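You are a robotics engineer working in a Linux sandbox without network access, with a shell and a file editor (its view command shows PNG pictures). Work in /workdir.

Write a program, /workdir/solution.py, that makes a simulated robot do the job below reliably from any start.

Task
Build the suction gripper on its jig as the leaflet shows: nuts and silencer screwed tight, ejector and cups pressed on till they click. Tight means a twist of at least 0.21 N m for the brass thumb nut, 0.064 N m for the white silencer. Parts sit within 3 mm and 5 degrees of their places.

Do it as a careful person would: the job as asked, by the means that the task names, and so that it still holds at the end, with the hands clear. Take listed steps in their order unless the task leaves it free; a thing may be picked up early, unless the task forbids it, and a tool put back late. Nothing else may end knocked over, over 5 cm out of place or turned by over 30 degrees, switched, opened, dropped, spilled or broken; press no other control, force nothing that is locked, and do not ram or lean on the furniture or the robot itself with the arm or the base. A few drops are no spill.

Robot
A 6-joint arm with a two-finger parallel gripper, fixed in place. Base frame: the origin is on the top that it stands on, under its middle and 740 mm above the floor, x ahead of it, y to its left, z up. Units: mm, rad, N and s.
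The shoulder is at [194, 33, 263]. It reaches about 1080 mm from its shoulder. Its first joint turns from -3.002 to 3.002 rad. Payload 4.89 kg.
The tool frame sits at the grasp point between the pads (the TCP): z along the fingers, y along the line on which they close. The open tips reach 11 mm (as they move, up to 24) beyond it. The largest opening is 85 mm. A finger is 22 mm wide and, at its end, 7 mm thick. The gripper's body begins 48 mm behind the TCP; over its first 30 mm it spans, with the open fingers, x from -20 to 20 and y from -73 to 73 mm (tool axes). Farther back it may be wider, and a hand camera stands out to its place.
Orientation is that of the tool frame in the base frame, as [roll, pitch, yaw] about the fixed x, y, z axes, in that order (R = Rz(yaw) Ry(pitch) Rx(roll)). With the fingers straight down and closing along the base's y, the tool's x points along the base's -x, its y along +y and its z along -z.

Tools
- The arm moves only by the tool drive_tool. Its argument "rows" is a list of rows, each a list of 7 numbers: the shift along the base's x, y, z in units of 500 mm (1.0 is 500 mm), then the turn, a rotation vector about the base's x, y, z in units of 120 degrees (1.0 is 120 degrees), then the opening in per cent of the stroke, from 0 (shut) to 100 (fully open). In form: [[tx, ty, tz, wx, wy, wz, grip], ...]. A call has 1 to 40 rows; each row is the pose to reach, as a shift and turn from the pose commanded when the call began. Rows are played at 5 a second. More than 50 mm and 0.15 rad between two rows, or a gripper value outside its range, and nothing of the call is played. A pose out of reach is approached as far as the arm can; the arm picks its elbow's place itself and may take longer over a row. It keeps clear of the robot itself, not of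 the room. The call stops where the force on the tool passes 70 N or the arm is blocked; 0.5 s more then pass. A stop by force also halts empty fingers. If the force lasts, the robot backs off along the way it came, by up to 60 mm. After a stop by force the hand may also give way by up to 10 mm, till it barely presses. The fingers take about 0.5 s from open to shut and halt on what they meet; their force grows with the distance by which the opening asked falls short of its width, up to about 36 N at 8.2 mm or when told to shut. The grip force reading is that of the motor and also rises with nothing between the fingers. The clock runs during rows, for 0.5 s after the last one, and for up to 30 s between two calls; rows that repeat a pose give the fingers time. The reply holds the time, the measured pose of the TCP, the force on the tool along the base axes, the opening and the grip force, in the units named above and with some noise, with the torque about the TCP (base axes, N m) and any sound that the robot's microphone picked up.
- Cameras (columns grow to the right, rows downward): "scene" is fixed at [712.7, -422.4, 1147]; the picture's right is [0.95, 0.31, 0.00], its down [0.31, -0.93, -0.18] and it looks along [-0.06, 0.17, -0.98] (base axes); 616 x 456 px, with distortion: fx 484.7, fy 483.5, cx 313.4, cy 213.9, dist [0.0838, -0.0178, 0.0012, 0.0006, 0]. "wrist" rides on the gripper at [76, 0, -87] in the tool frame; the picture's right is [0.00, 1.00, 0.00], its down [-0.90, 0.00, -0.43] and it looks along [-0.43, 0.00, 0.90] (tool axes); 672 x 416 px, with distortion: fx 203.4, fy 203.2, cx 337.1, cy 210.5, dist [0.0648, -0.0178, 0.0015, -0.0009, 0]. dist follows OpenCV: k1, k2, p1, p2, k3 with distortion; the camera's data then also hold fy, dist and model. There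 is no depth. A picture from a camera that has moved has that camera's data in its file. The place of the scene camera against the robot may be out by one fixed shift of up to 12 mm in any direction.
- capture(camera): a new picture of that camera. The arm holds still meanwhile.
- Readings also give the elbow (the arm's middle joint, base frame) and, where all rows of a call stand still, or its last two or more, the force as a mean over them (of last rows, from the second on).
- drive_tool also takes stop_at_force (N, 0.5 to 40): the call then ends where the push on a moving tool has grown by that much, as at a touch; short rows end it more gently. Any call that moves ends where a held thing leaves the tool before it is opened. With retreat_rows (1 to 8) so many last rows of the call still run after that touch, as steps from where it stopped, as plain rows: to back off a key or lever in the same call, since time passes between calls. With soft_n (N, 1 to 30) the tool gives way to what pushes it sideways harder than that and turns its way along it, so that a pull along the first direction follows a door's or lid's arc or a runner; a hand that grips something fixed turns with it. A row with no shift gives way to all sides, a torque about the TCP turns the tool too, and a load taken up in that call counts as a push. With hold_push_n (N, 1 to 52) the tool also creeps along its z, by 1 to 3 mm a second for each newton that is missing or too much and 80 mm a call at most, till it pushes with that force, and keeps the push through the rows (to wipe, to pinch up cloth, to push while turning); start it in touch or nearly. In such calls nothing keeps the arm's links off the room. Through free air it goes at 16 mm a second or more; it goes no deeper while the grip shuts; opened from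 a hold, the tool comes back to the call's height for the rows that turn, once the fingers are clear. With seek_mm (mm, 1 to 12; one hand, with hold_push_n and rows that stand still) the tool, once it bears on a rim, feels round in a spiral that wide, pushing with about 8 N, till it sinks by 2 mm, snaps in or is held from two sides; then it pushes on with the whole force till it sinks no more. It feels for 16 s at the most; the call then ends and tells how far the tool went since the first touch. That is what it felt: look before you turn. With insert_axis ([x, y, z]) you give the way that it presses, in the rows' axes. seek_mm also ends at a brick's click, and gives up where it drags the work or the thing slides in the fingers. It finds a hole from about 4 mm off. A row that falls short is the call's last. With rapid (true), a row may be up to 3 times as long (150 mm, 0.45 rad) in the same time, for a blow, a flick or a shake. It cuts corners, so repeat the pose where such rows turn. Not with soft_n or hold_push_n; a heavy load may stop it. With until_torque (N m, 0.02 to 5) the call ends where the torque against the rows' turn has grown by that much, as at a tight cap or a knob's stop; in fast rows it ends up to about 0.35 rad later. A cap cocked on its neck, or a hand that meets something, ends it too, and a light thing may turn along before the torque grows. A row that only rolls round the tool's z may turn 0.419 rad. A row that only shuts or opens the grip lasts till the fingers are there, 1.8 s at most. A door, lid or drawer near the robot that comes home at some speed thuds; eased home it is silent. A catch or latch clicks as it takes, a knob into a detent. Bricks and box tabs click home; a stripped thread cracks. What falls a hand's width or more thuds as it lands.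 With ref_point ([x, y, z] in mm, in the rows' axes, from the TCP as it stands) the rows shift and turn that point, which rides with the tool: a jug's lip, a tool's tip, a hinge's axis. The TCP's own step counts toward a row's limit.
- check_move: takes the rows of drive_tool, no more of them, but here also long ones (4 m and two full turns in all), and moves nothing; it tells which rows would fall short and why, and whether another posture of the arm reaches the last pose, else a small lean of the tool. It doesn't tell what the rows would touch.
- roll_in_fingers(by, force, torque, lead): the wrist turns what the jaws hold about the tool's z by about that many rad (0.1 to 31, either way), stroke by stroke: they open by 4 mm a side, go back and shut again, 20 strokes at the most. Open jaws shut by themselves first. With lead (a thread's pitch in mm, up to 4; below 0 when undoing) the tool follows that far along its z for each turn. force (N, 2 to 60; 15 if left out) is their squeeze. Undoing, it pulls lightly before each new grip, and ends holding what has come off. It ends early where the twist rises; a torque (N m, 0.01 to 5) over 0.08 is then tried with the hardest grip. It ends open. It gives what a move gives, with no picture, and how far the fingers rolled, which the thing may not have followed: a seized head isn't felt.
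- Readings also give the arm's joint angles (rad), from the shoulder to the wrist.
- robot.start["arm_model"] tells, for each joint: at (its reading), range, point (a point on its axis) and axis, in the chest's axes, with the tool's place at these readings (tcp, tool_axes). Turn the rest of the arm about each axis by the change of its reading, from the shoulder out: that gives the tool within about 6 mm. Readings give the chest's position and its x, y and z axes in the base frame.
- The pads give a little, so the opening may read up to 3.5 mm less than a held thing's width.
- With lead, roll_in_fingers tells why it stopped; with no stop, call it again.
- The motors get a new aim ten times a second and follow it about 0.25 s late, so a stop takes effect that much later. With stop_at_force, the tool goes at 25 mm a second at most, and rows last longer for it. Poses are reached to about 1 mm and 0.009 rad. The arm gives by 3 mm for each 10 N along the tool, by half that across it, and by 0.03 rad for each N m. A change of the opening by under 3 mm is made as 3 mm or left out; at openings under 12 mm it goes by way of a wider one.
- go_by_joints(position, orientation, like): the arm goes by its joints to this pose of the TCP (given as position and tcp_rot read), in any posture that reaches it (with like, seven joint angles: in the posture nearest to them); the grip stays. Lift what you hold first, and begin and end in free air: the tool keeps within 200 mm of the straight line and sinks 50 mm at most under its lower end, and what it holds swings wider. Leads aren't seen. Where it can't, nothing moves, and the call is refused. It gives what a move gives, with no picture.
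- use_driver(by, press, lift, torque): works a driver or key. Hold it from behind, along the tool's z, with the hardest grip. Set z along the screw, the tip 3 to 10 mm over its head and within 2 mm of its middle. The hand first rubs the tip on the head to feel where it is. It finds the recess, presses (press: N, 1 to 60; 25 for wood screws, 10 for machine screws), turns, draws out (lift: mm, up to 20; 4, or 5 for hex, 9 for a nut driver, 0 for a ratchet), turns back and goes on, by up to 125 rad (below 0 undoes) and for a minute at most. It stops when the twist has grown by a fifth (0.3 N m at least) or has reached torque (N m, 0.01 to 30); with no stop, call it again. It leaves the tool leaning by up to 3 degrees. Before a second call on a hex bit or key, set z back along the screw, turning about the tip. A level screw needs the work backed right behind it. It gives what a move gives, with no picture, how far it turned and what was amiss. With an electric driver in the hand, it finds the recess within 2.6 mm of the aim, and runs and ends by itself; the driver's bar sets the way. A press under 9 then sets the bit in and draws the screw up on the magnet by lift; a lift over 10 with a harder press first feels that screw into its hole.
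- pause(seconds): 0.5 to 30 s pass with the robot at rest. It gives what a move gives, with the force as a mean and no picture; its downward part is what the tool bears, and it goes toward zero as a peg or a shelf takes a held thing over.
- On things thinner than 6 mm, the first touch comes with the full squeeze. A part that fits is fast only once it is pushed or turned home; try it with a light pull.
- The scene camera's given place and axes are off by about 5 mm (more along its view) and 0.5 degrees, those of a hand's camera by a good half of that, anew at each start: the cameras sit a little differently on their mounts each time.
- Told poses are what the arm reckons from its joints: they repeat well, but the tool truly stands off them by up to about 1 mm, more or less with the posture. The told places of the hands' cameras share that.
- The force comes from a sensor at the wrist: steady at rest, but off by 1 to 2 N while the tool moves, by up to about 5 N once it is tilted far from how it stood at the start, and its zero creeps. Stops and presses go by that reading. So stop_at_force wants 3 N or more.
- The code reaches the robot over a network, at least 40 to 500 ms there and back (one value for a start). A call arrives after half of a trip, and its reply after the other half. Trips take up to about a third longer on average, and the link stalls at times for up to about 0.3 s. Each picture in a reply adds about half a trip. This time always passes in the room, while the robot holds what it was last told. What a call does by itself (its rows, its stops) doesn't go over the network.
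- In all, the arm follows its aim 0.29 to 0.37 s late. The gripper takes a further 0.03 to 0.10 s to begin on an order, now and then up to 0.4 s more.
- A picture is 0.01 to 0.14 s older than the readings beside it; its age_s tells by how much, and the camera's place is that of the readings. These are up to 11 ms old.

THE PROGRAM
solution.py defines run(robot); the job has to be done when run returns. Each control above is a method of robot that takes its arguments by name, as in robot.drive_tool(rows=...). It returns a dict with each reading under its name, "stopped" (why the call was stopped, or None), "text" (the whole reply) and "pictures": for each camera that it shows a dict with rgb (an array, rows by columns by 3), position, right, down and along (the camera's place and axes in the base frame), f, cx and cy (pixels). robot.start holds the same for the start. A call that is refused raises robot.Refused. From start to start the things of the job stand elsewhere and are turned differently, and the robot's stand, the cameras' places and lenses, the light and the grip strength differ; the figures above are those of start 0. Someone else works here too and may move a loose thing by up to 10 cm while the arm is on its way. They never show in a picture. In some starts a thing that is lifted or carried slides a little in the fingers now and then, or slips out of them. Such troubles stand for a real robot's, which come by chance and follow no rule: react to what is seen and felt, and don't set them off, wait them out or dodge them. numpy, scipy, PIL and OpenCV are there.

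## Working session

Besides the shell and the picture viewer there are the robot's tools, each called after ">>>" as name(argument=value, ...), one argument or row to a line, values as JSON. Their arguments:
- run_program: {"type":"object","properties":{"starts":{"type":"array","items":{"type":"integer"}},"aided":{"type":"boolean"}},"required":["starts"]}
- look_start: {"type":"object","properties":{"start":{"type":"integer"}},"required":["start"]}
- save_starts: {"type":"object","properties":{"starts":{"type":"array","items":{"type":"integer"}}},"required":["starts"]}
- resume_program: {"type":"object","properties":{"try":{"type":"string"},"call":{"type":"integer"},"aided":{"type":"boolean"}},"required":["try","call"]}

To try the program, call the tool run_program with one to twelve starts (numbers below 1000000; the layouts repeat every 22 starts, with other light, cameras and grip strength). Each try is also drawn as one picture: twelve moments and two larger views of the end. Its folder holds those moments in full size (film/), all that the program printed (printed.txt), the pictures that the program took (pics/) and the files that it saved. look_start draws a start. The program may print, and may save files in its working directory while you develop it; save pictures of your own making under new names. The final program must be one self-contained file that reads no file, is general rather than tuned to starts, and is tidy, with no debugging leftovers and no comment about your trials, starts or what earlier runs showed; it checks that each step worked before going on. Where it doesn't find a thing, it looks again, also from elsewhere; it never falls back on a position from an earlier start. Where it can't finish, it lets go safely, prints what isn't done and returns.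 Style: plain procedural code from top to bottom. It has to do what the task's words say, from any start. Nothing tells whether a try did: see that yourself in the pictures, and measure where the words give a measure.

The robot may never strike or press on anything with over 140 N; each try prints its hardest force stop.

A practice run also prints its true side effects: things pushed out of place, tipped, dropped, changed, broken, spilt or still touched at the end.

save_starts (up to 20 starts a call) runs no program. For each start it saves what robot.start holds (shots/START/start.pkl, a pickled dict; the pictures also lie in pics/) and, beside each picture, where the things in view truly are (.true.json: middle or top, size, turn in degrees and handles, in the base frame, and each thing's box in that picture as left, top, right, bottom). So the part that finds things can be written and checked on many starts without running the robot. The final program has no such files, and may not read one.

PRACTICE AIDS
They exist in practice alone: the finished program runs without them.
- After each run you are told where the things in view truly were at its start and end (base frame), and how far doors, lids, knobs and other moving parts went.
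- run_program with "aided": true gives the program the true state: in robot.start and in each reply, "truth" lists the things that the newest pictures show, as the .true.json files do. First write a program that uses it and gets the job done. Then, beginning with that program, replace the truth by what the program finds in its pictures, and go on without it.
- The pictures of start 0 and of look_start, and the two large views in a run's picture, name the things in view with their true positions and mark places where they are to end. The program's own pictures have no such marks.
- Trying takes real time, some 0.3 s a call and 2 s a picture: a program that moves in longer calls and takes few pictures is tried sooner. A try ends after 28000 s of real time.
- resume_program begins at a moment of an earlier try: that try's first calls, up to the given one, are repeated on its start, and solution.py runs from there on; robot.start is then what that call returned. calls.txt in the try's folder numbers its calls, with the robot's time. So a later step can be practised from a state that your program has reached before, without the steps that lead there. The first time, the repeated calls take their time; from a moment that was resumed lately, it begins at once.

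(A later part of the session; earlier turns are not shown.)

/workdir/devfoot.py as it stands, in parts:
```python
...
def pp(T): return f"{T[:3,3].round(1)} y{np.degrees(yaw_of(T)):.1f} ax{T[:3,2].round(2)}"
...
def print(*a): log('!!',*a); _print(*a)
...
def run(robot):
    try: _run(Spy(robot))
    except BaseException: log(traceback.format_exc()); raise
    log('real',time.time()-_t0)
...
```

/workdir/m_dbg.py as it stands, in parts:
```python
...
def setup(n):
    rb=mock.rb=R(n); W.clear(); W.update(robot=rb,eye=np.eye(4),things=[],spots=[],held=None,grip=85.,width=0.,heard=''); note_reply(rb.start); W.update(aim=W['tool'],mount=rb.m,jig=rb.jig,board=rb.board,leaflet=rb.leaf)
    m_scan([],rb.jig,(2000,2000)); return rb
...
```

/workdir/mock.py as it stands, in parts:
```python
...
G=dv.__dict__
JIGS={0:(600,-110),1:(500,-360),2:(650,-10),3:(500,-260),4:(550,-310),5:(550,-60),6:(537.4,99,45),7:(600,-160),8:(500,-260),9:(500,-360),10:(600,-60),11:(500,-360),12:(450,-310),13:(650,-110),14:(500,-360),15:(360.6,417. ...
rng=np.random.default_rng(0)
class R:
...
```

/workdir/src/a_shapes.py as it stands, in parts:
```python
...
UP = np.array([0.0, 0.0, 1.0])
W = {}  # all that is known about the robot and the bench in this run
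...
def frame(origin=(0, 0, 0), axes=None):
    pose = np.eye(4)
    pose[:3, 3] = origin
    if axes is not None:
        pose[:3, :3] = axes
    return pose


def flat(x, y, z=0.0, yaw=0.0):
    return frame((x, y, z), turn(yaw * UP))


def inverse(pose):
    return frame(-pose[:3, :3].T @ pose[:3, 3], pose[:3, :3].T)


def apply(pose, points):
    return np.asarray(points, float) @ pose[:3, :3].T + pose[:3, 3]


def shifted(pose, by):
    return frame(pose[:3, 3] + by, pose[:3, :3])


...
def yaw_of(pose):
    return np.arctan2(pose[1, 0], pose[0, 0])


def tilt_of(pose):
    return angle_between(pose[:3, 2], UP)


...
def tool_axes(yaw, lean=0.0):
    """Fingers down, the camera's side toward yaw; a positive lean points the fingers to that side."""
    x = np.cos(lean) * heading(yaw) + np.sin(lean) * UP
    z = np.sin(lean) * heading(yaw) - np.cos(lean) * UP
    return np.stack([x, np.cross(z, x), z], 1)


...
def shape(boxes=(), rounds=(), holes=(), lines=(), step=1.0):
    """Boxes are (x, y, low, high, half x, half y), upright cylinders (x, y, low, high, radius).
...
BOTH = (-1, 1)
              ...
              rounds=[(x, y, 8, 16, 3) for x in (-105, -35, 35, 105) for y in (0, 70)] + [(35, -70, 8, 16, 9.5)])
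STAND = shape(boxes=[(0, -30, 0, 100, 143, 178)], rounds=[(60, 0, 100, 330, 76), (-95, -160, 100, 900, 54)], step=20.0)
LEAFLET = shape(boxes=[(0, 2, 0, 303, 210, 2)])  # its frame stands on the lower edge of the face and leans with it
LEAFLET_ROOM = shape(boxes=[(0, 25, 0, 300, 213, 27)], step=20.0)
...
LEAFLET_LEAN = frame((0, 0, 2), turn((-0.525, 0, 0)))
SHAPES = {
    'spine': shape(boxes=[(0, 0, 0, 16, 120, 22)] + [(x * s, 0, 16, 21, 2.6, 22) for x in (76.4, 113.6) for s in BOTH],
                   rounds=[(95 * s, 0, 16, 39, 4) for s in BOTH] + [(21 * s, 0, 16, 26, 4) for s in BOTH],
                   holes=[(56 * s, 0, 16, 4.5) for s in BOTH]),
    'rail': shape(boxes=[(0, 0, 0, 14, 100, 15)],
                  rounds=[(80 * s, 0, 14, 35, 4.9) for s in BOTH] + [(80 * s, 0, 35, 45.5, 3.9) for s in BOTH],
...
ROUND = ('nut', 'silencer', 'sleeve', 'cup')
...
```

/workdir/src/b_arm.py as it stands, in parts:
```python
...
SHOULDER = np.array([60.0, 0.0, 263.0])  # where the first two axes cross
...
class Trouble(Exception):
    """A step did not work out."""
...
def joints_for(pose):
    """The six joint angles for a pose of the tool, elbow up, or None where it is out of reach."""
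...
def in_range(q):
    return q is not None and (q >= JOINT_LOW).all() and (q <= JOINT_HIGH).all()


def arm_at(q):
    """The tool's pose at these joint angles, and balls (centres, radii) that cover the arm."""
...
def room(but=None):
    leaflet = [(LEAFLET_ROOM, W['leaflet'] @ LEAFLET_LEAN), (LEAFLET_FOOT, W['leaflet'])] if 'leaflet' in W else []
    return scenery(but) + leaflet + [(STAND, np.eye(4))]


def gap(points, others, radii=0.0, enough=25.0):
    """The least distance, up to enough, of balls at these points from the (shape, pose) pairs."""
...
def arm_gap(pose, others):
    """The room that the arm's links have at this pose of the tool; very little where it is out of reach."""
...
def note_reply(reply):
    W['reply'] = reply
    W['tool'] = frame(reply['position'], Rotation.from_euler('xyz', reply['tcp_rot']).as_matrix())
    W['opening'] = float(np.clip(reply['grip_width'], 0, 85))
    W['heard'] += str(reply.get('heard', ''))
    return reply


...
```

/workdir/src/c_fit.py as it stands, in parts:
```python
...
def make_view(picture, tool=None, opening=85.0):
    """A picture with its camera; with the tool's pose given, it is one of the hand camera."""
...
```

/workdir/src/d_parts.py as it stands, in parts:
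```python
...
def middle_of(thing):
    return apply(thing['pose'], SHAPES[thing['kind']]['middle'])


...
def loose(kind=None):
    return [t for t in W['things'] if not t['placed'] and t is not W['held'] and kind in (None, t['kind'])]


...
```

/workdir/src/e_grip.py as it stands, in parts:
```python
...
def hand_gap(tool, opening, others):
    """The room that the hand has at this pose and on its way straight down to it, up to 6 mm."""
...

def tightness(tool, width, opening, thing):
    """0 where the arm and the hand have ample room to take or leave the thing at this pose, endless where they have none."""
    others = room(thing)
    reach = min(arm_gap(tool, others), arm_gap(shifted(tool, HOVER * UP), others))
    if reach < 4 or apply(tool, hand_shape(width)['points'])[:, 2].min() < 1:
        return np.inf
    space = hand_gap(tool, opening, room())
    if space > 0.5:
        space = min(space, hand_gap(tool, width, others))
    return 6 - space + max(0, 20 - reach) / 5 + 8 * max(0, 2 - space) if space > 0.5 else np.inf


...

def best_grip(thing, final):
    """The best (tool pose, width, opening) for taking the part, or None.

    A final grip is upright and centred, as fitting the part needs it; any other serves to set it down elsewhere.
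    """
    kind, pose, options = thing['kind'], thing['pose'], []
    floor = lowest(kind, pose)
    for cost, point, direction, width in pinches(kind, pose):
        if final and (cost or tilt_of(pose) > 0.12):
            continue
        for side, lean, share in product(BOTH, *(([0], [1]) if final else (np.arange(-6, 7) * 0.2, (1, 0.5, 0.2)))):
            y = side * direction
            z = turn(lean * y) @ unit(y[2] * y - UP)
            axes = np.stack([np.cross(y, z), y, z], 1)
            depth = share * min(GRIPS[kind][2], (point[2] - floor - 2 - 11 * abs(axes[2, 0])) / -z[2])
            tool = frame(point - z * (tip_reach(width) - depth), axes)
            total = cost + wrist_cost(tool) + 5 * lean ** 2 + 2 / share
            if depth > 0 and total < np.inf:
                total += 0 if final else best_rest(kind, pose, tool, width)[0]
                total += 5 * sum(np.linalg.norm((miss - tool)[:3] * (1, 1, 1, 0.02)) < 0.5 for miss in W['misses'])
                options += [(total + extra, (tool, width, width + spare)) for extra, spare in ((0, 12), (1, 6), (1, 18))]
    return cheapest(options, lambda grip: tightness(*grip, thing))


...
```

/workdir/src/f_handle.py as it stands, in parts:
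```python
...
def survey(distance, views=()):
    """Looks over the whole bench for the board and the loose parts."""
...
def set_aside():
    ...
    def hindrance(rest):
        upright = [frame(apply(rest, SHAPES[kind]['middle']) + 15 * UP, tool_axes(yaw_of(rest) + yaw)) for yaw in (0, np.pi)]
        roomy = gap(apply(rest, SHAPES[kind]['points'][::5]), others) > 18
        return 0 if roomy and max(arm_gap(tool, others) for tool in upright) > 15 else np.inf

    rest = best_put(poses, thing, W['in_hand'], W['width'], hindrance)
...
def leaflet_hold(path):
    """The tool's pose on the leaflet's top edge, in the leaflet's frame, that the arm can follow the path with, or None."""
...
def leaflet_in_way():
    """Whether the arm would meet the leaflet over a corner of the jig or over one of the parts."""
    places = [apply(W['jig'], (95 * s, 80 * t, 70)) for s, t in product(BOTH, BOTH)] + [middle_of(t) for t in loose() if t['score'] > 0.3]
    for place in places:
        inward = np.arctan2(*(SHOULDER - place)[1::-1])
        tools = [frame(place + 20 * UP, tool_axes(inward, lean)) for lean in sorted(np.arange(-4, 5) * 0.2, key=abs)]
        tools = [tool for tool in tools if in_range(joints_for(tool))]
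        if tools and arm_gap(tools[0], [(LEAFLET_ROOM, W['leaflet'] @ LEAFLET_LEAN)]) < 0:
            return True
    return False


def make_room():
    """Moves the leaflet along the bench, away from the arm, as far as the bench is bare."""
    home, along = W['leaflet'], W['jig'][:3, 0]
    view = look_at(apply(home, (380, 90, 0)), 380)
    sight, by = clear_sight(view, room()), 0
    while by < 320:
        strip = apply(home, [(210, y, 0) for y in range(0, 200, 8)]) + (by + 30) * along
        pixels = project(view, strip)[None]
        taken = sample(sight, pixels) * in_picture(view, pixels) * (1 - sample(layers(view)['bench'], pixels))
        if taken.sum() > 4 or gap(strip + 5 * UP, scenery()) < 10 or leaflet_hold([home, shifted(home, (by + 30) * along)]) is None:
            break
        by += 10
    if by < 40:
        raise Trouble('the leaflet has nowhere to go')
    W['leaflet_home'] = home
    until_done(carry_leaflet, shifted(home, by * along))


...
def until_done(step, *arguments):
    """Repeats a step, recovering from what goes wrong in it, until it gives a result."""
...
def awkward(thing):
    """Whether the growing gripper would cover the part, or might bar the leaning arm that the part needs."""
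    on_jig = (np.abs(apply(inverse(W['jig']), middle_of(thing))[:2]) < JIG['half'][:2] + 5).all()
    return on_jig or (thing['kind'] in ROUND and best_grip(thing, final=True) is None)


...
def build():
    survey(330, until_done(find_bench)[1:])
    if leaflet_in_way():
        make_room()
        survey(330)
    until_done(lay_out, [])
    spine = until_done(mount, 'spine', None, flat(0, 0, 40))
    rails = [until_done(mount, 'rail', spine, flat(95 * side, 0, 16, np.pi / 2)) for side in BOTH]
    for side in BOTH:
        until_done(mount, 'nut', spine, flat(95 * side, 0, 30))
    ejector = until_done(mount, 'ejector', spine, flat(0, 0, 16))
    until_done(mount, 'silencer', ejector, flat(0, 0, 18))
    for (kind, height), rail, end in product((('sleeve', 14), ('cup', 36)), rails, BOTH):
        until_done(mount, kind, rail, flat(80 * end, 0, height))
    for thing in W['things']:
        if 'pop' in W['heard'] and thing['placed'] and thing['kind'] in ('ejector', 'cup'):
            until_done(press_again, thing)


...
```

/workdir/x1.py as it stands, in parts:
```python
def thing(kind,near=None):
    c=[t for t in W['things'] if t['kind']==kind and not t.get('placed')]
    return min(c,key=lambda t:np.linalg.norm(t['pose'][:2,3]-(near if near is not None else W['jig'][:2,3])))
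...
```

```bash
cd /workdir && cat m_dbg.py; cat > m_d4.py <<'EOF'
from mock import *
import mock
for n in map(int,sys.argv[1:]):
    rb=mock.rb=R(n)
    W.clear(); W.update(robot=rb, eye=np.eye(4), things=[], spots=[], misses=[], held=None, grip=85.0, width=0.0, heard='')
    note_reply(rb.start); W.update(aim=W['tool'], mount=inverse(W['tool']) @ make_view(rb.start['pictures']['wrist'])['told'])
    survey(330, until_done(find_bench)[1:])
    places = [apply(W['jig'], (95 * s, 80 * t, 70)) for s, t in product(BOTH, BOTH)] + [middle_of(t) for t in loose() if t['score'] > 0.3]
    out=[]
    for place in places:
        inward = np.arctan2(*(SHOULDER - place)[1::-1])
        tools = [frame(place + 20 * UP, tool_axes(inward, lean)) for lean in sorted(np.arange(-4, 5) * 0.2, key=abs)]
        tools = [tool for tool in tools if in_range(joints_for(tool))]
        out.append(int(arm_gap(tools[0], [(LEAFLET_ROOM, W['leaflet'] @ LEAFLET_LEAN)])) if tools else None)
    home=W['leaflet']; along=W['jig'][:3,0]
    print(n,pp(home),out,[leaflet_hold([home, shifted(home, by * along)]) is not None for by in (0,30,100,200,300)])
EOF
OMP_NUM_THREADS=1 python3 m_d4.py $(seq 0 21)
```

```text
import mock,sys
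from mock import *
def setup(n):
    rb=mock.rb=R(n); W.clear(); W.update(robot=rb,eye=np.eye(4),things=[],spots=[],held=None,grip=85.,width=0.,heard=''); note_reply(rb.start); W.update(aim=W['tool'],mount=rb.m,jig=rb.jig,board=rb.board,leaflet=rb.leaf)
    m_scan([],rb.jig,(2000,2000)); return rb
if __name__=='__main__':
  for n in range(22):
    rb=setup(n); out=[]
    for t in W['things']:
        g=gap(apply(t['pose'],SHAPES[t['kind']]['points']),room(t))
        if g<-1: out.append(f"{t['kind']}{middle_of(t).round()} overlaps {g:.1f}")
        if best_grip(t,True) is None:
            g=best_grip(t,False)
            if g is None:
                L=W.pop('leaflet'); g=best_grip(t,False); W['leaflet']=L
                out.append(f"{t['kind']}{middle_of(t).round()} {'NONE' if g is None else 'leaflet'}")
    print(n,*out,sep=' | ',flush=True)
0 [623.  80.   0.] yaw 0.00 ax [0. 0. 1.] [40, 40, 40, 40, 40, 40, 40, 40, 40, 40, 40, 40, 40, 40, 40, 40, 40, 40, 40] [True, True, True, True, False]
1 [ 463.63 -136.63    0.  ] yaw -5.00 ax [0. 0. 1.] [2, 18, 14, 40, -7, 7, 10, 36, -5, -66, 37, 5, 28, 12, -37, -69, 0, -2, 24] [True, True, True, True, True]
2 [633.98 202.13   0.  ] yaw -3.00 ax [-0. -0.  1.] [40, 40, 40, 40, 40, 40, 40, 40, 40, 40, 40, 40, 40, 40, 40, 40, 40, 40, 40] [True, True, True, False, False]
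3 [486.68 -87.99   0.  ] yaw 1.00 ax [0. 0. 1.] [14, 34, 27, 40, 6, 7, -30, 37, 4, 27, -10, 40, 15, -19, 7, 36, -56, 13, -9] [True, True, True, True, True]
4 [469.7  -90.28   0.  ] yaw 7.00 ax [ 0. -0.  1.] [-14, 3, 2, 26, -31, -14, 15, 15, -29, -50, -29, -23, -1, 15, -4, -35, -9, -27, -8] [True, True, True, True, True]
5 [523.3  159.72   0.  ] yaw -7.00 ax [-0. -0.  1.] [40, 40, 40, 40, 40, 36, 40, 40, 40, 40, 40, 40, 40, 40, 40, 40, 40, 40, 40] [True, True, True, True, False]
6 [397.24 261.66   0.  ] yaw 42.00 ax [-0.  0.  1.] [25, 34, 35, 40, 40, 25, -12, 2, 28, 40, 17, 26, 39, 30, 40, 20, 28, 33, 18] [True, True, True, True, True]
7 [586.37  56.37   0.  ] yaw 5.00 ax [-0.  0.  1.] [40, 40, 40, 40, 40, 40, 40, 40, 40, 40, 40, 40, 40, 40, 40, 40, 40, 40, 19] [True, True, True, True, True]
8 [483.65 -37.94   0.  ] yaw -2.00 ax [-0.  0.  1.] [28, 39, 38, 40, 40, 28, 31, 21, 29, 21, 10, -10, 23, 40, 29, 40, 6, 40, -11] [True, True, True, True, True]
9 [ 523.64 -142.07    0.  ] yaw -8.00 ax [-0. -0.  1.] [40, 40, 40, 40, 40, 40, 40, -63, 40, -4, 40, 40, 40, 40, 24, -11, 40, 38, 40] [True, True, True, True, True]
10 [604. 172.   0.] yaw 0.00 ax [0. 0. 1.] [40, 40, 40, 40, 40, 40, 40, 40, 40, 40, 40, 40, 40, 40, 40, 40, 40, 28, 40] [True, True, True, True, False]
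11 [ 621. -189.    0.] yaw 0.00 ax [0. 0. 1.] [40, 40, 40, 40, 40, 40, 5, 40, 40, 40, 27, 40, 19, 31, 40, 40, 40, -6, 40] [True, True, True, True, True]
12 [ 451.3  -139.28    0.  ] yaw -7.00 ax [-0. -0.  1.] [-5, 8, 13, 40, -11, -12, -26, -8, -13, 19, -1, 14, 6, -36, -8, 1, 39, -29, -5] [True, True, True, True, True]
13 [662.65 125.06   0.  ] yaw -2.00 ax [-0.  0.  1.] [40, 40, 40, 40, 40, 40, 40, 40, 40, 40, 40, 40, 40, 40, 40, 40, 40, 35, 40] [True, True, True, False, False]
14 [ 579.7  -147.77    0.  ] yaw 4.00 ax [-0.  0.  1.] [40, 40, 40, 40, 40, 40, 40, -49, 40, 40, 40, 33, 9, 40, 1, 40, 40, 6, 40] [True, True, True, True, True]
15 [250.47 643.79   0.  ] yaw 43.00 ax [0. 0. 1.] [40, 40, 40, 40, 40, 40, 40, 40, 38, 40, 40, 40, 40, 40, 40, 40, 40, 40, 40] [True, False, False, False, False]
16 [ 462.7  -116.77    0.  ] yaw 4.00 ax [-0.  0.  1.] [-23, -11, 1, 25, -32, -32, -27, 7, -32, -11, -51, 36, -10, 19, 4, 37, -47, -9, 18] [True, True, True, True, True]
17 [669.36  40.93   0.  ] yaw 8.00 ax [ 0. -0.  1.] [40, 40, 40, 40, 40, 40, 40, 40, 40, 40, 40, 34, 40, 40, 40, 40, 40, 27, 40] [True, True, True, True, False]
18 [467.97  98.53   0.  ] yaw -6.00 ax [0. 0. 1.] [40, 40, 40, 40, 40, 40, 40, 40, 40, 40, 40, 40, 40, 40, 40, 40, 40, 40, 40] [True, True, True, True, True]
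19 [480.82 325.26   0.  ] yaw 45.00 ax [ 0. -0.  1.] [40, 40, 40, 40, 40, 40, 40, 40, 40, 40, 40, 40, -30, 40, 10, 33, 40, 27, 40] [True, True, True, True, True]
20 [422.21 233.53   0.  ] yaw 47.00 ax [-0. -0.  1.] [-4, 2, 11, 33, 21, -5, 39, -43, 22, 8, 6, -4, 0, 0, -13, 20, 20, 10, -3] [True, True, True, True, True]
21 [680.3  219.72   0.  ] yaw -7.00 ax [-0. -0.  1.] [40, 40, 40, 40, 40, 40, 40, 40, 40, 40, 40, 40, 40, 40, 40, 40, 40, 40, 40] [True, True, False, False, False]
```

```bash
cd /workdir && cat > m_d5.py <<'EOF'
from m_dbg import *
rb=setup(20)
print(pp(W['jig']),pp(W['leaflet']))
W['misses']=[]
for t in W['things']:
    if t['kind'] in('rail','spine','ejector'):
        print(t['kind'],pp(t['pose']),best_grip(t,True) is not None,best_grip(t,False) is not None)
L=W['leaflet']; W['leaflet']=W['jig']@flat(324,227)
for t in W['things']:
    if t['kind'] in('rail','spine','ejector'):
        print(t['kind'],pp(t['pose']),best_grip(t,True) is not None,best_grip(t,False) is not None)
        if best_grip(t,False) is None or t['kind']=='rail':
            for yaw in(0,np.pi):
              for lean in (0,-.2,.2,-.4,.4):
                tool=frame(middle_of(t)*(1,1,0)+(0,0,30),tool_axes(yaw_of(t['pose'])+yaw,lean)); q=joints_for(tool)
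                if in_range(q):
                    _,c,r=arm_at(q); print(yaw,lean,q,[round(gap(c,[o],r,40)) for o in room(t) if gap(c,[o],r,40)<30 and o[0] is not STAND],gap(c[21:],[(STAND,np.eye(4))],44,40),(c[:,2]-r).min(), hand_gap(tool,42,room()))
                else: print(yaw,lean,q)
EOF
OMP_NUM_THREADS=1 python3 m_d5.py
```

```text
[537.7  28.    0. ] yaw 45.00 ax [0. 0. 1.] [422.21 233.53   0.  ] yaw 47.00 ax [0. 0. 1.]
spine [ 412. -296.    0.] yaw 51.00 ax [0. 0. 1.] True True
rail [368. -44.   0.] yaw -43.00 ax [0. 0. 1.] False False
rail [ 291. -152.    0.] yaw 114.00 ax [0. 0. 1.] False True
ejector [ 490. -310.    0.] yaw 47.00 ax [0. 0. 1.] True True
spine [ 412. -296.    0.] yaw 51.00 ax [0. 0. 1.] True True
rail [368. -44.   0.] yaw -43.00 ax [0. 0. 1.] True True
0 0 [-0.59  0.35  2.7   3.05  1.57 -2.98] [] 40 160.0000000000001 5.999999999999982
0 -0.2 [-0.61  0.32  2.58  2.7   1.54 -3.  ]
0 0.2 [-0.55  0.51  2.8   3.51  1.61 -2.95]
0 -0.4 [-0.63  0.35  2.45  2.41  1.52 -3.03]
0 0.4 [-0.51  0.85  2.87  4.1   1.66 -2.92]
3.141592653589793 0 [-0.59  0.35  2.7   3.05  1.57  0.16] [] 40 160.0000000000001 5.999999999999992
3.141592653589793 -0.2 [-0.55  0.51  2.8   3.51  1.61  0.19]
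3.141592653589793 0.2 [-0.61  0.32  2.58  2.7   1.54  0.14] [] 40 156.3721171670864 5.999999999999986
3.141592653589793 -0.4 [-0.51  0.85  2.87  4.1   1.66  0.22]
3.141592653589793 0.4 [-0.63  0.35  2.45  2.41  1.52  0.11] [] 40 145.6331009084862 5.999999999999989
rail [ 291. -152.    0.] yaw 114.00 ax [0. 0. 1.] False True
0 0 [-1.09  0.34  2.8   3.14  1.57  0.06]
0 -0.2 [-1.07  0.61  2.91  3.72  1.59  0.08]
0 0.2 [-1.1   0.28  2.67  2.75  1.56  0.05] [] 40 156.37211716708612 5.999999999999972
0 -0.4 [-1.05  1.19  2.97  4.56  1.61  0.1 ]
0 0.4 [-1.11  0.31  2.54  2.45  1.55  0.04] [] 40 145.63310090848614 5.999999999999983
3.141592653589793 0 [-1.09  0.34  2.8   3.14  1.57 -3.08]
3.141592653589793 -0.2 [-1.1   0.28  2.67  2.75  1.56 -3.09]
3.141592653589793 0.2 [-1.07  0.61  2.91  3.72  1.59 -3.06]
3.141592653589793 -0.4 [-1.11  0.31  2.54  2.45  1.55 -3.1 ]
3.141592653589793 0.4 [-1.05  1.19  2.97  4.56  1.61 -3.05]
ejector [ 490. -310.    0.] yaw 47.00 ax [0. 0. 1.] True True
```

```bash
cd /workdir && cat > m_d6.py <<'EOF'
from mock import *
import mock
n=int(sys.argv[1]); rb=mock.rb=R(n)
def pr(*a):
    print(*a)
    if 'no room' in a[0]:
        for t in W['things']: print(t['kind'],pp(t['pose']),t['placed'])
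        print(pp(W['leaflet']))
        for t in loose('rail'):
            for yaw in(0,np.pi):
              for lean in (0,-.2,.2,-.4,.4):
                tool=frame(middle_of(t)*(1,1,0)+(0,0,30),tool_axes(yaw_of(t['pose'])+yaw,lean)); q=joints_for(tool)
                if in_range(q):
                    _,c,r=arm_at(q); print(yaw,lean,q,[(round(gap(c,[o],r,40)),o[1][:2,3]) for o in room(t) if gap(c,[o],r,40)<30 and o[0] is not STAND],gap(c[21:],[(STAND,np.eye(4))],44,40),(c[:,2]-r).min(), hand_gap(tool,42,room()))
        sys.exit()
G['print']=pr
run(rb)
EOF
OMP_NUM_THREADS=1 python3 m_d6.py 20
```

```text
The gripper is built.
```

```bash
cd /workdir && sed -i 's/^rng=np.random.default_rng(0)/rng=np.random.default_rng(int(os.environ.get("SEED",0)))/' mock.py && (for s in 1 2 3; do SEED=$s OMP_NUM_THREADS=1 python3 m_d6.py 20; done > a.txt &) ; for s in 4 5 6; do SEED=$s OMP_NUM_THREADS=1 python3 m_d6.py 20; done; sleep 10; cat a.txt
```

```text
The gripper is built.
The gripper is built.
Trying again: there is no room to grip the rail.
sleeve [641. 369.   0.] yaw -36.00 ax [0. 0. 1.] False
sleeve [756. 133.   8.] yaw 113.00 ax [0. 0. 1.] False
sleeve [791. 319.   8.] yaw 139.00 ax [0. 0. 1.] False
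nut [ 577. -146.    0.] yaw -78.00 ax [0. 0. 1.] False
cup [616. -53.   0.] yaw -62.00 ax [0. 0. 1.] False
nut [899. 130.   0.] yaw 150.00 ax [0. 0. 1.] False
cup [711. 216.   8.] yaw -105.00 ax [0. 0. 1.] False
ejector [ 490. -310.    0.] yaw 47.00 ax [0. 0. 1.] False
sleeve [707.41 -99.3    0.05] yaw -172.02 ax [0. 0. 1.] False
cup [782.   1.   0.] yaw -62.00 ax [0. 0. 1.] False
silencer [855.86  49.31   0.06] yaw -30.01 ax [ 0. -0.  1.] False
cup [580.13 282.57  -0.01] yaw -66.98 ax [-0. -0.  1.] False
spine [537.75  27.47  40.  ] yaw 45.00 ax [0. 0. 1.] True
rail [470.45 -39.46  56.  ] yaw 135.00 ax [0. 0. 1.] True
rail [368. -44.   0.] yaw -43.00 ax [0. 0. 1.] False
[606.06 417.38   0.  ] yaw 47.00 ax [ 0. -0.  1.]
0 0 [-0.59  0.35  2.7   3.05  1.57 -2.98] [] 40 160.0000000000001 -4.346372369897722
3.141592653589793 0 [-0.59  0.35  2.7   3.05  1.57  0.16] [] 40 160.0000000000001 -4.346372369897722
3.141592653589793 0.2 [-0.61  0.32  2.58  2.7   1.54  0.14] [] 40 156.3721171670864 -6.237534181292862
3.141592653589793 0.4 [-0.63  0.35  2.45  2.41  1.52  0.11] [] 40 145.6331009084862 -6.423609694578737
Trying again: there is no room to grip the rail.
sleeve [641. 369.   0.] yaw -36.00 ax [0. 0. 1.] False
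sleeve [756. 133.   8.] yaw 113.00 ax [0. 0. 1.] False
sleeve [791. 319.   8.] yaw 139.00 ax [0. 0. 1.] False
nut [ 577. -146.    0.] yaw -78.00 ax [0. 0. 1.] False
cup [616. -53.   0.] yaw -62.00 ax [0. 0. 1.] False
nut [899. 130.   0.] yaw 150.00 ax [0. 0. 1.] False
cup [711. 216.   8.] yaw -105.00 ax [0. 0. 1.] False
ejector [ 490. -310.    0.] yaw 47.00 ax [0. 0. 1.] False
cup [782.   1.   0.] yaw -62.00 ax [0. 0. 1.] False
silencer [707.41 -99.24  -0.05] yaw -30.04 ax [ 0. -0.  1.] False
cup [580.15 282.57  -0.01] yaw -66.98 ax [-0. -0.  1.] False
sleeve [855.79  49.28   0.05] yaw -142.00 ax [ 0. -0.  1.] False
spine [537.42  27.84  40.  ] yaw 45.00 ax [0. 0. 1.] True
rail [470.14 -39.26  56.  ] yaw 135.00 ax [0. 0. 1.] True
rail [368. -44.   0.] yaw -43.00 ax [0. 0. 1.] False
[606.06 417.38   0.  ] yaw 47.00 ax [ 0. -0.  1.]
0 0 [-0.59  0.35  2.7   3.05  1.57 -2.98] [] 40 160.0000000000001 -4.346372957142535
3.141592653589793 0 [-0.59  0.35  2.7   3.05  1.57  0.16] [] 40 160.0000000000001 -4.346372957142535
3.141592653589793 0.2 [-0.61  0.32  2.58  2.7   1.54  0.14] [] 40 156.3721171670864 -6.315058828768024
3.141592653589793 0.4 [-0.63  0.35  2.45  2.41  1.52  0.11] [] 40 145.6331009084862 -6.423609107333924
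The gripper is built.
Trying again: there is no room to grip the rail.
sleeve [641. 369.   0.] yaw -36.00 ax [0. 0. 1.] False
sleeve [756. 133.   8.] yaw 113.00 ax [0. 0. 1.] False
sleeve [791. 319.   8.] yaw 139.00 ax [0. 0. 1.] False
nut [ 577. -146.    0.] yaw -78.00 ax [0. 0. 1.] False
cup [616. -53.   0.] yaw -62.00 ax [0. 0. 1.] False
nut [899. 130.   0.] yaw 150.00 ax [0. 0. 1.] False
cup [711. 216.   8.] yaw -105.00 ax [0. 0. 1.] False
ejector [ 490. -310.    0.] yaw 47.00 ax [0. 0. 1.] False
cup [782.   1.   0.] yaw -62.00 ax [0. 0. 1.] False
silencer [707.42 -99.26   0.01] yaw -30.04 ax [ 0. -0.  1.] False
sleeve [580.08 282.58  -0.05] yaw -142.00 ax [-0.  0.  1.] False
cup [ 643.74 -120.53   -0.01] yaw -127.02 ax [0. 0. 1.] False
spine [538.49  27.67  40.  ] yaw 45.00 ax [0. 0. 1.] True
rail [470.36 -39.63  56.  ] yaw 135.00 ax [0. 0. 1.] True
rail [368. -44.   0.] yaw -43.00 ax [0. 0. 1.] False
[606.06 417.38   0.  ] yaw 47.00 ax [ 0. -0.  1.]
0 0 [-0.59  0.35  2.7   3.05  1.57 -2.98] [] 40 160.0000000000001 -4.346373019248148
3.141592653589793 0 [-0.59  0.35  2.7   3.05  1.57  0.16] [] 40 160.0000000000001 -4.346373019248148
3.141592653589793 0.2 [-0.61  0.32  2.58  2.7   1.54  0.14] [] 40 156.3721171670864 -6.385140559014694
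3.141592653589793 0.4 [-0.63  0.35  2.45  2.41  1.52  0.11] [] 40 145.6331009084862 -6.423609045228311
```

```bash
cd /workdir && python3 - <<'EOF'
import re
def sub(f,a,b,n=1):
    s=open(f).read(); assert s.count(a)>=1,(f,a); s=s.replace(a,b) if n==0 else s.replace(a,b,n); open(f,'w').write(s)
sub('src/a_shapes.py',"STAND = shape(","""GRIPPER = shape(boxes=[(0, 0, 40, 108, 34, 22)] + [(95 * s, 0, 40, 86, 25, 100) for s in BOTH],
                rounds=[(95 * s, 80 * t, 70, 125, 20) for s in BOTH for t in BOTH], step=2.0)  # the room it takes once built
STAND = shape(""")
sub('src/e_grip.py','''def tightness(tool, width, opening, thing):
    """0 where the arm and the hand have ample room to take or leave the thing at this pose, endless where they have none."""
    others = room(thing)''','''def tightness(tool, width, opening, thing, later=False):
    """0 where the arm and the hand have ample room to take or leave the thing at this pose, endless where they have none.

    Later means with the finished gripper on the jig.
    """
    others = room(thing) + later * [(GRIPPER, W['jig'])]''')
sub('src/e_grip.py',"def best_grip(thing, final):","def best_grip(thing, final, later=False):")
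sub('src/e_grip.py',"lambda grip: tightness(*grip, thing))","lambda grip: tightness(*grip, thing, later))")
sub('src/f_handle.py','''        upright = [frame(apply(rest, SHAPES[kind]['middle']) + 15 * UP, tool_axes(yaw_of(rest) + yaw)) for yaw in (0, np.pi)]
        roomy = gap(apply(rest, SHAPES[kind]['points'][::5]), others) > 18
        return 0 if roomy and max(arm_gap(tool, others) for tool in upright) > 15 else np.inf
''','''        if gap(apply(rest, SHAPES[kind]['points'][::5]), others) < 18:
            return np.inf
        lying = kind in ROUND and 0.3 < tilt_of(rest) < 2
        yaw, lean = np.arctan2(*rest[1::-1, 2]) if lying else yaw_of(rest), lying * tilt_of(rest) / 2
        onward = [frame(apply(rest, SHAPES[kind]['middle']) + 20 * UP, tool_axes(yaw + side * np.pi / 2 + np.pi / 2, side * lean)) for side in BOTH]
        return 2 * min(tightness(tool, W['width'], W['width'] + 12, thing, later=True) for tool in onward)
''')
sub('src/f_handle.py','''    return on_jig or (thing['kind'] in ROUND and best_grip(thing, final=True) is None)''',
'''    return on_jig or best_grip(thing, final=thing['kind'] in ROUND, later=True) is None''')
sub('src/f_handle.py','''    places = [apply(W['jig'], (95 * s, 80 * t, 70)) for s, t in product(BOTH, BOTH)] + [middle_of(t) for t in loose() if t['score'] > 0.3]
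    for place in places:''','''    corners = [(apply(W['jig'], (95 * s, 80 * t, 70)), 4) for s, t in product(BOTH, BOTH)]
    for place, needed in corners + [(middle_of(t), -15) for t in loose() if t['score'] > 0.3]:''')
sub('src/f_handle.py',"W['leaflet'] @ LEAFLET_LEAN)]) < 0:\n            return True","W['leaflet'] @ LEAFLET_LEAN)]) < needed:\n            return True")
sub('src/f_handle.py','''    """Moves the leaflet along the bench, away from the arm, as far as the bench is bare."""''','''    """Moves the leaflet along the bench, away from the arm, as far as the bench is bare. Says whether it had anywhere to go."""''')
sub('src/f_handle.py','''    if by < 40:
        raise Trouble('the leaflet has nowhere to go')
    W['leaflet_home'] = home
    until_done(carry_leaflet, shifted(home, by * along))
''','''    if by >= 40:
        W['leaflet_home'] = home
        until_done(carry_leaflet, shifted(home, by * along))
    return by >= 40
''')
sub('src/f_handle.py','''    if leaflet_in_way():
        make_room()
        survey(330)''','''    if leaflet_in_way() and make_room():
        survey(330)''')
EOF
cat > mall.sh <<'EOF'
#!/bin/bash
# mock on all layouts
(OMP_NUM_THREADS=1 python3 mock.py 0 2 4 6 8 10 12 14 16 18 20 > mock_a.txt 2>&1 &) ; OMP_NUM_THREADS=1 python3 mock.py 1 3 5 7 9 11 13 15 17 19 21 > mock_b.txt 2>&1
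while pgrep -f "mock.py 0 2" >/dev/null; do sleep 2; done
cat mock_a.txt mock_b.txt | sort -n | cut -c1-${1:-600}
EOF
chmod +x mall.sh; ./mall.sh
```

```text
Still running in the background as job /tmp/bash_jobs.1000/f3baa9446010 (pid 6045).
```

```bash
cat /tmp/bash_jobs.1000/f3baa9446010/stdout
```

```text
0 36s 443 108 2233  silencer(797 T90 L34->T0 L56) nut(646 T16 L20->T0 L13) sleeve(1005 T0 L23->T0 L23) rail(267 T0 L11->T0 L11) ejector(180 T0 L34->T0 L34) [The gripper is built.]
1 43s 502 123 2596  leaflet->[284. 223.] cup(972 T0 L11->T0 L11) nut(538 T0 L0->T0 L0) silencer(752 T90 L34->T0 L56) sleeve(584 T0 L0->T0 L0) sleeve(1043 T0 L34->T0 L34) leaflet->[-36. 223.] [The gripper is built.]
2 26s 162 43 755  nut(939 T0 L11->T0 L11) silencer(652 T90 L46->T0 L44) sleeve(960 T0 L11->T0 L11) cup(1044 T0 L34->T0 L34) [something lies where the nut was to go.] [something lies where the nut was to go.] [something lies where the nut was to go.] [something lies where the nut was to go.] [something lies where the nut was to go.] [something lies where the nut was to go.] [something lies where the nut was to go.] [something lies where the nut was to go.] [something lies where the nut was to go.] [something lies where the nut was to go.] [Giving up: something lies where the nut was to go.] [Gi
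3 62s 509 135 2555  leaflet->[197. 172.] cup(1001 T0 L23->T0 L23) sleeve(569 T0 L0->T0 L0) sleeve(955 T0 L11->T0 L11) sleeve(495 T0 L34->T0 L34) silencer(884 T90 L0->T90 L0) silencer(901 T90 L46->T0 L44) rail(282 T0 L11->T0 L11) ejector(281 T0 L11->T0 L11) leaflet->[-13. 172.] [The gripper is built.]
4 55s 517 131 2579  leaflet->[240. 220.] sleeve(672 T0 L0->T0 L0) nut(592 T0 L0->T0 L0) cup(666 T0 L0->T0 L0) sleeve(978 T0 L23->T0 L23) silencer(792 T90 L46->T0 L44) cup(949 T0 L11->T0 L11) sleeve(508 T0 L0->T0 L0) leaflet->[-80. 220.] [The gripper is built.]
5 50s 432 112 2077  cup(988 T0 L23->T0 L23) sleeve(629 T0 L0->T0 L0) silencer(829 T90 L34->T0 L56) spine(282 T0 L11->T0 L11) rail(215 T0 L23->T0 L23) ejector(124 T0 L46->T0 L46) [The gripper is built.]
6 51s 435 116 2100  silencer(864 T90 L0->T90 L0) nut(537 T0 L0->T0 L0) sleeve(945 T0 L34->T0 L34) sleeve(915 T0 L11->T0 L11) silencer(829 T90 L46->T0 L44) rail(268 T0 L11->T0 L11) rail(189 T0 L23->T0 L23) [The gripper is built.]
7 48s 488 124 2382  cup(734 T152 L0->T90 L62) cup(982 T0 L23->T0 L23) silencer(1019 T90 L46->T0 L44) cup(605 T0 L0->T0 L0) sleeve(737 T90 L11->T90 L11) sleeve(414 T90 L46->T0 L44) cup(613 T54 L23->T0 L31) rail(279 T0 L11->T0 L11) ejector(167 T0 L34->T0 L34) [The gripper is built.]
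8 70s 849 207 3805  silencer(973 T90 L46->T0 L44) nut(898 T0 L23->T0 L23) cup(582 T0 L0->T0 L0) cup(938 T0 L23->T0 L23) rail(272 T0 L11->T0 L11) rail(283 T0 L11->T0 L11) rail(283 T0 L11->T0 L11) rail(283 T0 L11->T0 L11) rail(282 T0 L11->T0 L11) rail(283 T0 L11->T0 L11) rail(283 T0 L11->T0 L11) rail(282 T0 L11->T0 L11) rail(282 T0 L11->T0 L11) rail(283 T0 L11->T0 L11) rail(282 T0 L11->T0 L11) rail(282 T0 L11->T0 L11) rail(283 T0 L11->T0 L11) rail(283 T0 L11->T0 L11) rail(282 T0 L11->T0 L11) rail(283 T0 L11->T0 L11) rail(282 T0 L11->T0 L11) rail(283 T0 L11->T0 L11) rail(283 T0 L11->T0 L11) rail(
9 52s 497 131 2497  leaflet->[304. 218.] silencer(622 T90 L34->T0 L56) cup(742 T0 L0->T0 L0) nut(649 T0 L0->T0 L0) cup(948 T0 L11->T0 L11) sleeve(1041 T0 L34->T0 L34) sleeve(662 T0 L0->T0 L0) sleeve(1003 T0 L23->T0 L23) leaflet->[ 24. 218.] [The gripper is built.]
10 46s 477 116 2310 {'range'} sleeve(1032 T90 L34->T90 L34) sleeve(417 T90 L46->T0 L44) sleeve(785 T90 L46->T0 L44) silencer(638 T90 L0->T90 L0) silencer(552 T90 L46->T0 L44) rail(278 T0 L11->T0 L11) ejector(188 T0 L23->T0 L23) [The gripper is built.]
11 50s 432 112 2088  nut(479 T0 L0->T0 L0) sleeve(949 T0 L11->T0 L11) silencer(667 T90 L0->T90 L0) silencer(777 T90 L46->T0 L44) nut(555 T0 L0->T0 L0) ejector(355 T0 L11->T0 L11) [The gripper is built.]
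12 68s 516 131 2567  leaflet->[141. 171.] nut(426 T0 L0->T0 L0) rail(381 T0 L0->T0 L0) [there is no free spot for the rail.] rail(380 T0 L0->T0 L0) [there is no free spot for the rail.] rail(380 T0 L0->T0 L0) [there is no free spot for the rail.] silencer(680 T90 L34->T0 L56) rail(279 T0 L11->T0 L11) ejector(239 T0 L46->T0 L46) leaflet->[  1. 171.] [The gripper is built.]
13 35s 449 112 2157  sleeve(681 T0 L0->T0 L0) silencer(1049 T94 L46->T94 L46) silencer(645 T90 L34->T0 L56) sleeve(667 T0 L0->T0 L0) nut(1040 T0 L34->T0 L34) ejector(246 T0 L11->T0 L11) [The gripper is built.]
14 61s 563 139 2803  leaflet->[330. 212.] cup(526 T0 L0->T0 L0) nut(857 T46 L0->T0 L46) sleeve(682 T90 L0->T90 L0) sleeve(665 T90 L46->T0 L44) nut(948 T0 L11->T0 L11) sleeve(925 T0 L11->T0 L11) cup(928 T0 L11->T0 L11) silencer(844 T90 L23->T0 L67) cup(715 T0 L11->T0 L11) leaflet->[ 80. 212.] [The gripper is built.]
15 40s 448 112 2237  sleeve(494 T0 L0->T0 L0) cup(999 T0 L23->T0 L23) silencer(800 T90 L46->T0 L44) cup(622 T0 L0->T0 L0) rail(250 T0 L23->T0 L23) ejector(178 T0 L46->T0 L46) [The gripper is built.]
16 73s 567 147 2851  leaflet->[323. 193.] sleeve(421 T90 L0->T90 L0) sleeve(501 T0 L34->T0 L34) silencer(756 T90 L46->T0 L44) cup(552 T0 L0->T0 L0) sleeve(608 T90 L34->T0 L56) cup(1015 T0 L23->T0 L23) [there is no free spot for the cup.] cup(1015 T0 L23->T0 L23) [there is no free spot for the cup.] cup(1015 T0 L23->T0 L23) [there is no free spot for the cup.] rail(265 T0 L11->T0 L11) ejector(282 T0 L11->T0 L11) cup(1015 T0 L23->T0 L23) leaflet->[ 13. 193.] [The gripper is built.]
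17 44s 431 108 2093  nut(971 T0 L11->T0 L11) silencer(688 T90 L46->T0 L44) cup(651 T0 L11->T0 L11) rail(256 T0 L11->T0 L11) ejector(137 T0 L34->T0 L34) [The gripper is built.]
18 60s 538 135 2548  cup(653 T54 L0->T0 L54) sleeve(940 T0 L11->T0 L11) sleeve(628 T0 L0->T0 L0) cup(844 T180 L34->T90 L56) cup(806 T54 L23->T0 L31) silencer(938 T90 L46->T0 L44) rail(319 T0 L0->T0 L0) [there is no free spot for the rail.] rail(319 T0 L0->T0 L0) [there is no free spot for the rail.] rail(319 T0 L0->T0 L0) [there is no free spot for the rail.] rail(319 T0 L23->T0 L23) ejector(273 T0 L11->T0 L11) [The gripper is built.]
19 50s 549 143 2762  leaflet->[320. 200.] cup(542 T0 L0->T0 L0) cup(948 T0 L11->T0 L11) sleeve(611 T90 L0->T90 L0) silencer(703 T90 L46->T0 L44) sleeve(373 T90 L46->T0 L44) sleeve(728 T0 L0->T0 L0) cup(1057 T0 L46->T0 L46) nut(655 T0 L0->T0 L0) rail(384 T0 L11->T0 L11) ejector(284 T0 L11->T0 L11) leaflet->[ 20. 200.] [The gripper is built.]
20 100s 461 123 2336  leaflet->[324. 227.] sleeve(984 T0 L23->T0 L23) silencer(789 T90 L46->T0 L44) rail(311 T0 L0->T0 L0) cup(479 T0 L0->T0 L0) rail(277 T0 L11->T0 L11) leaflet->[ 64. 227.] [The gripper is built.]
21 45s 453 116 2195  sleeve(1027 T0 L34->T0 L34) cup(478 T0 L0->T0 L0) cup(562 T0 L0->T0 L0) cup(960 T0 L11->T0 L11) silencer(701 T90 L34->T90 L34) silencer(273 T90 L34->T0 L56) ejector(165 T0 L34->T0 L34) [The gripper is built.]
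```

```bash
cd /workdir && python3 - <<'EOF'
import cv2, numpy as np, glob
ims=[]
for n in (0,6,12,15,18,16):
    f=sorted(glob.glob(f'shots/{n}/pics/*scene.png'))[0]; ims.append(cv2.resize(cv2.imread(f),(616,456)))
cv2.imwrite('v/a.png',np.vstack([np.hstack(ims[:3]),np.hstack(ims[3:])]))
EOF
```

```text
(no output)
```

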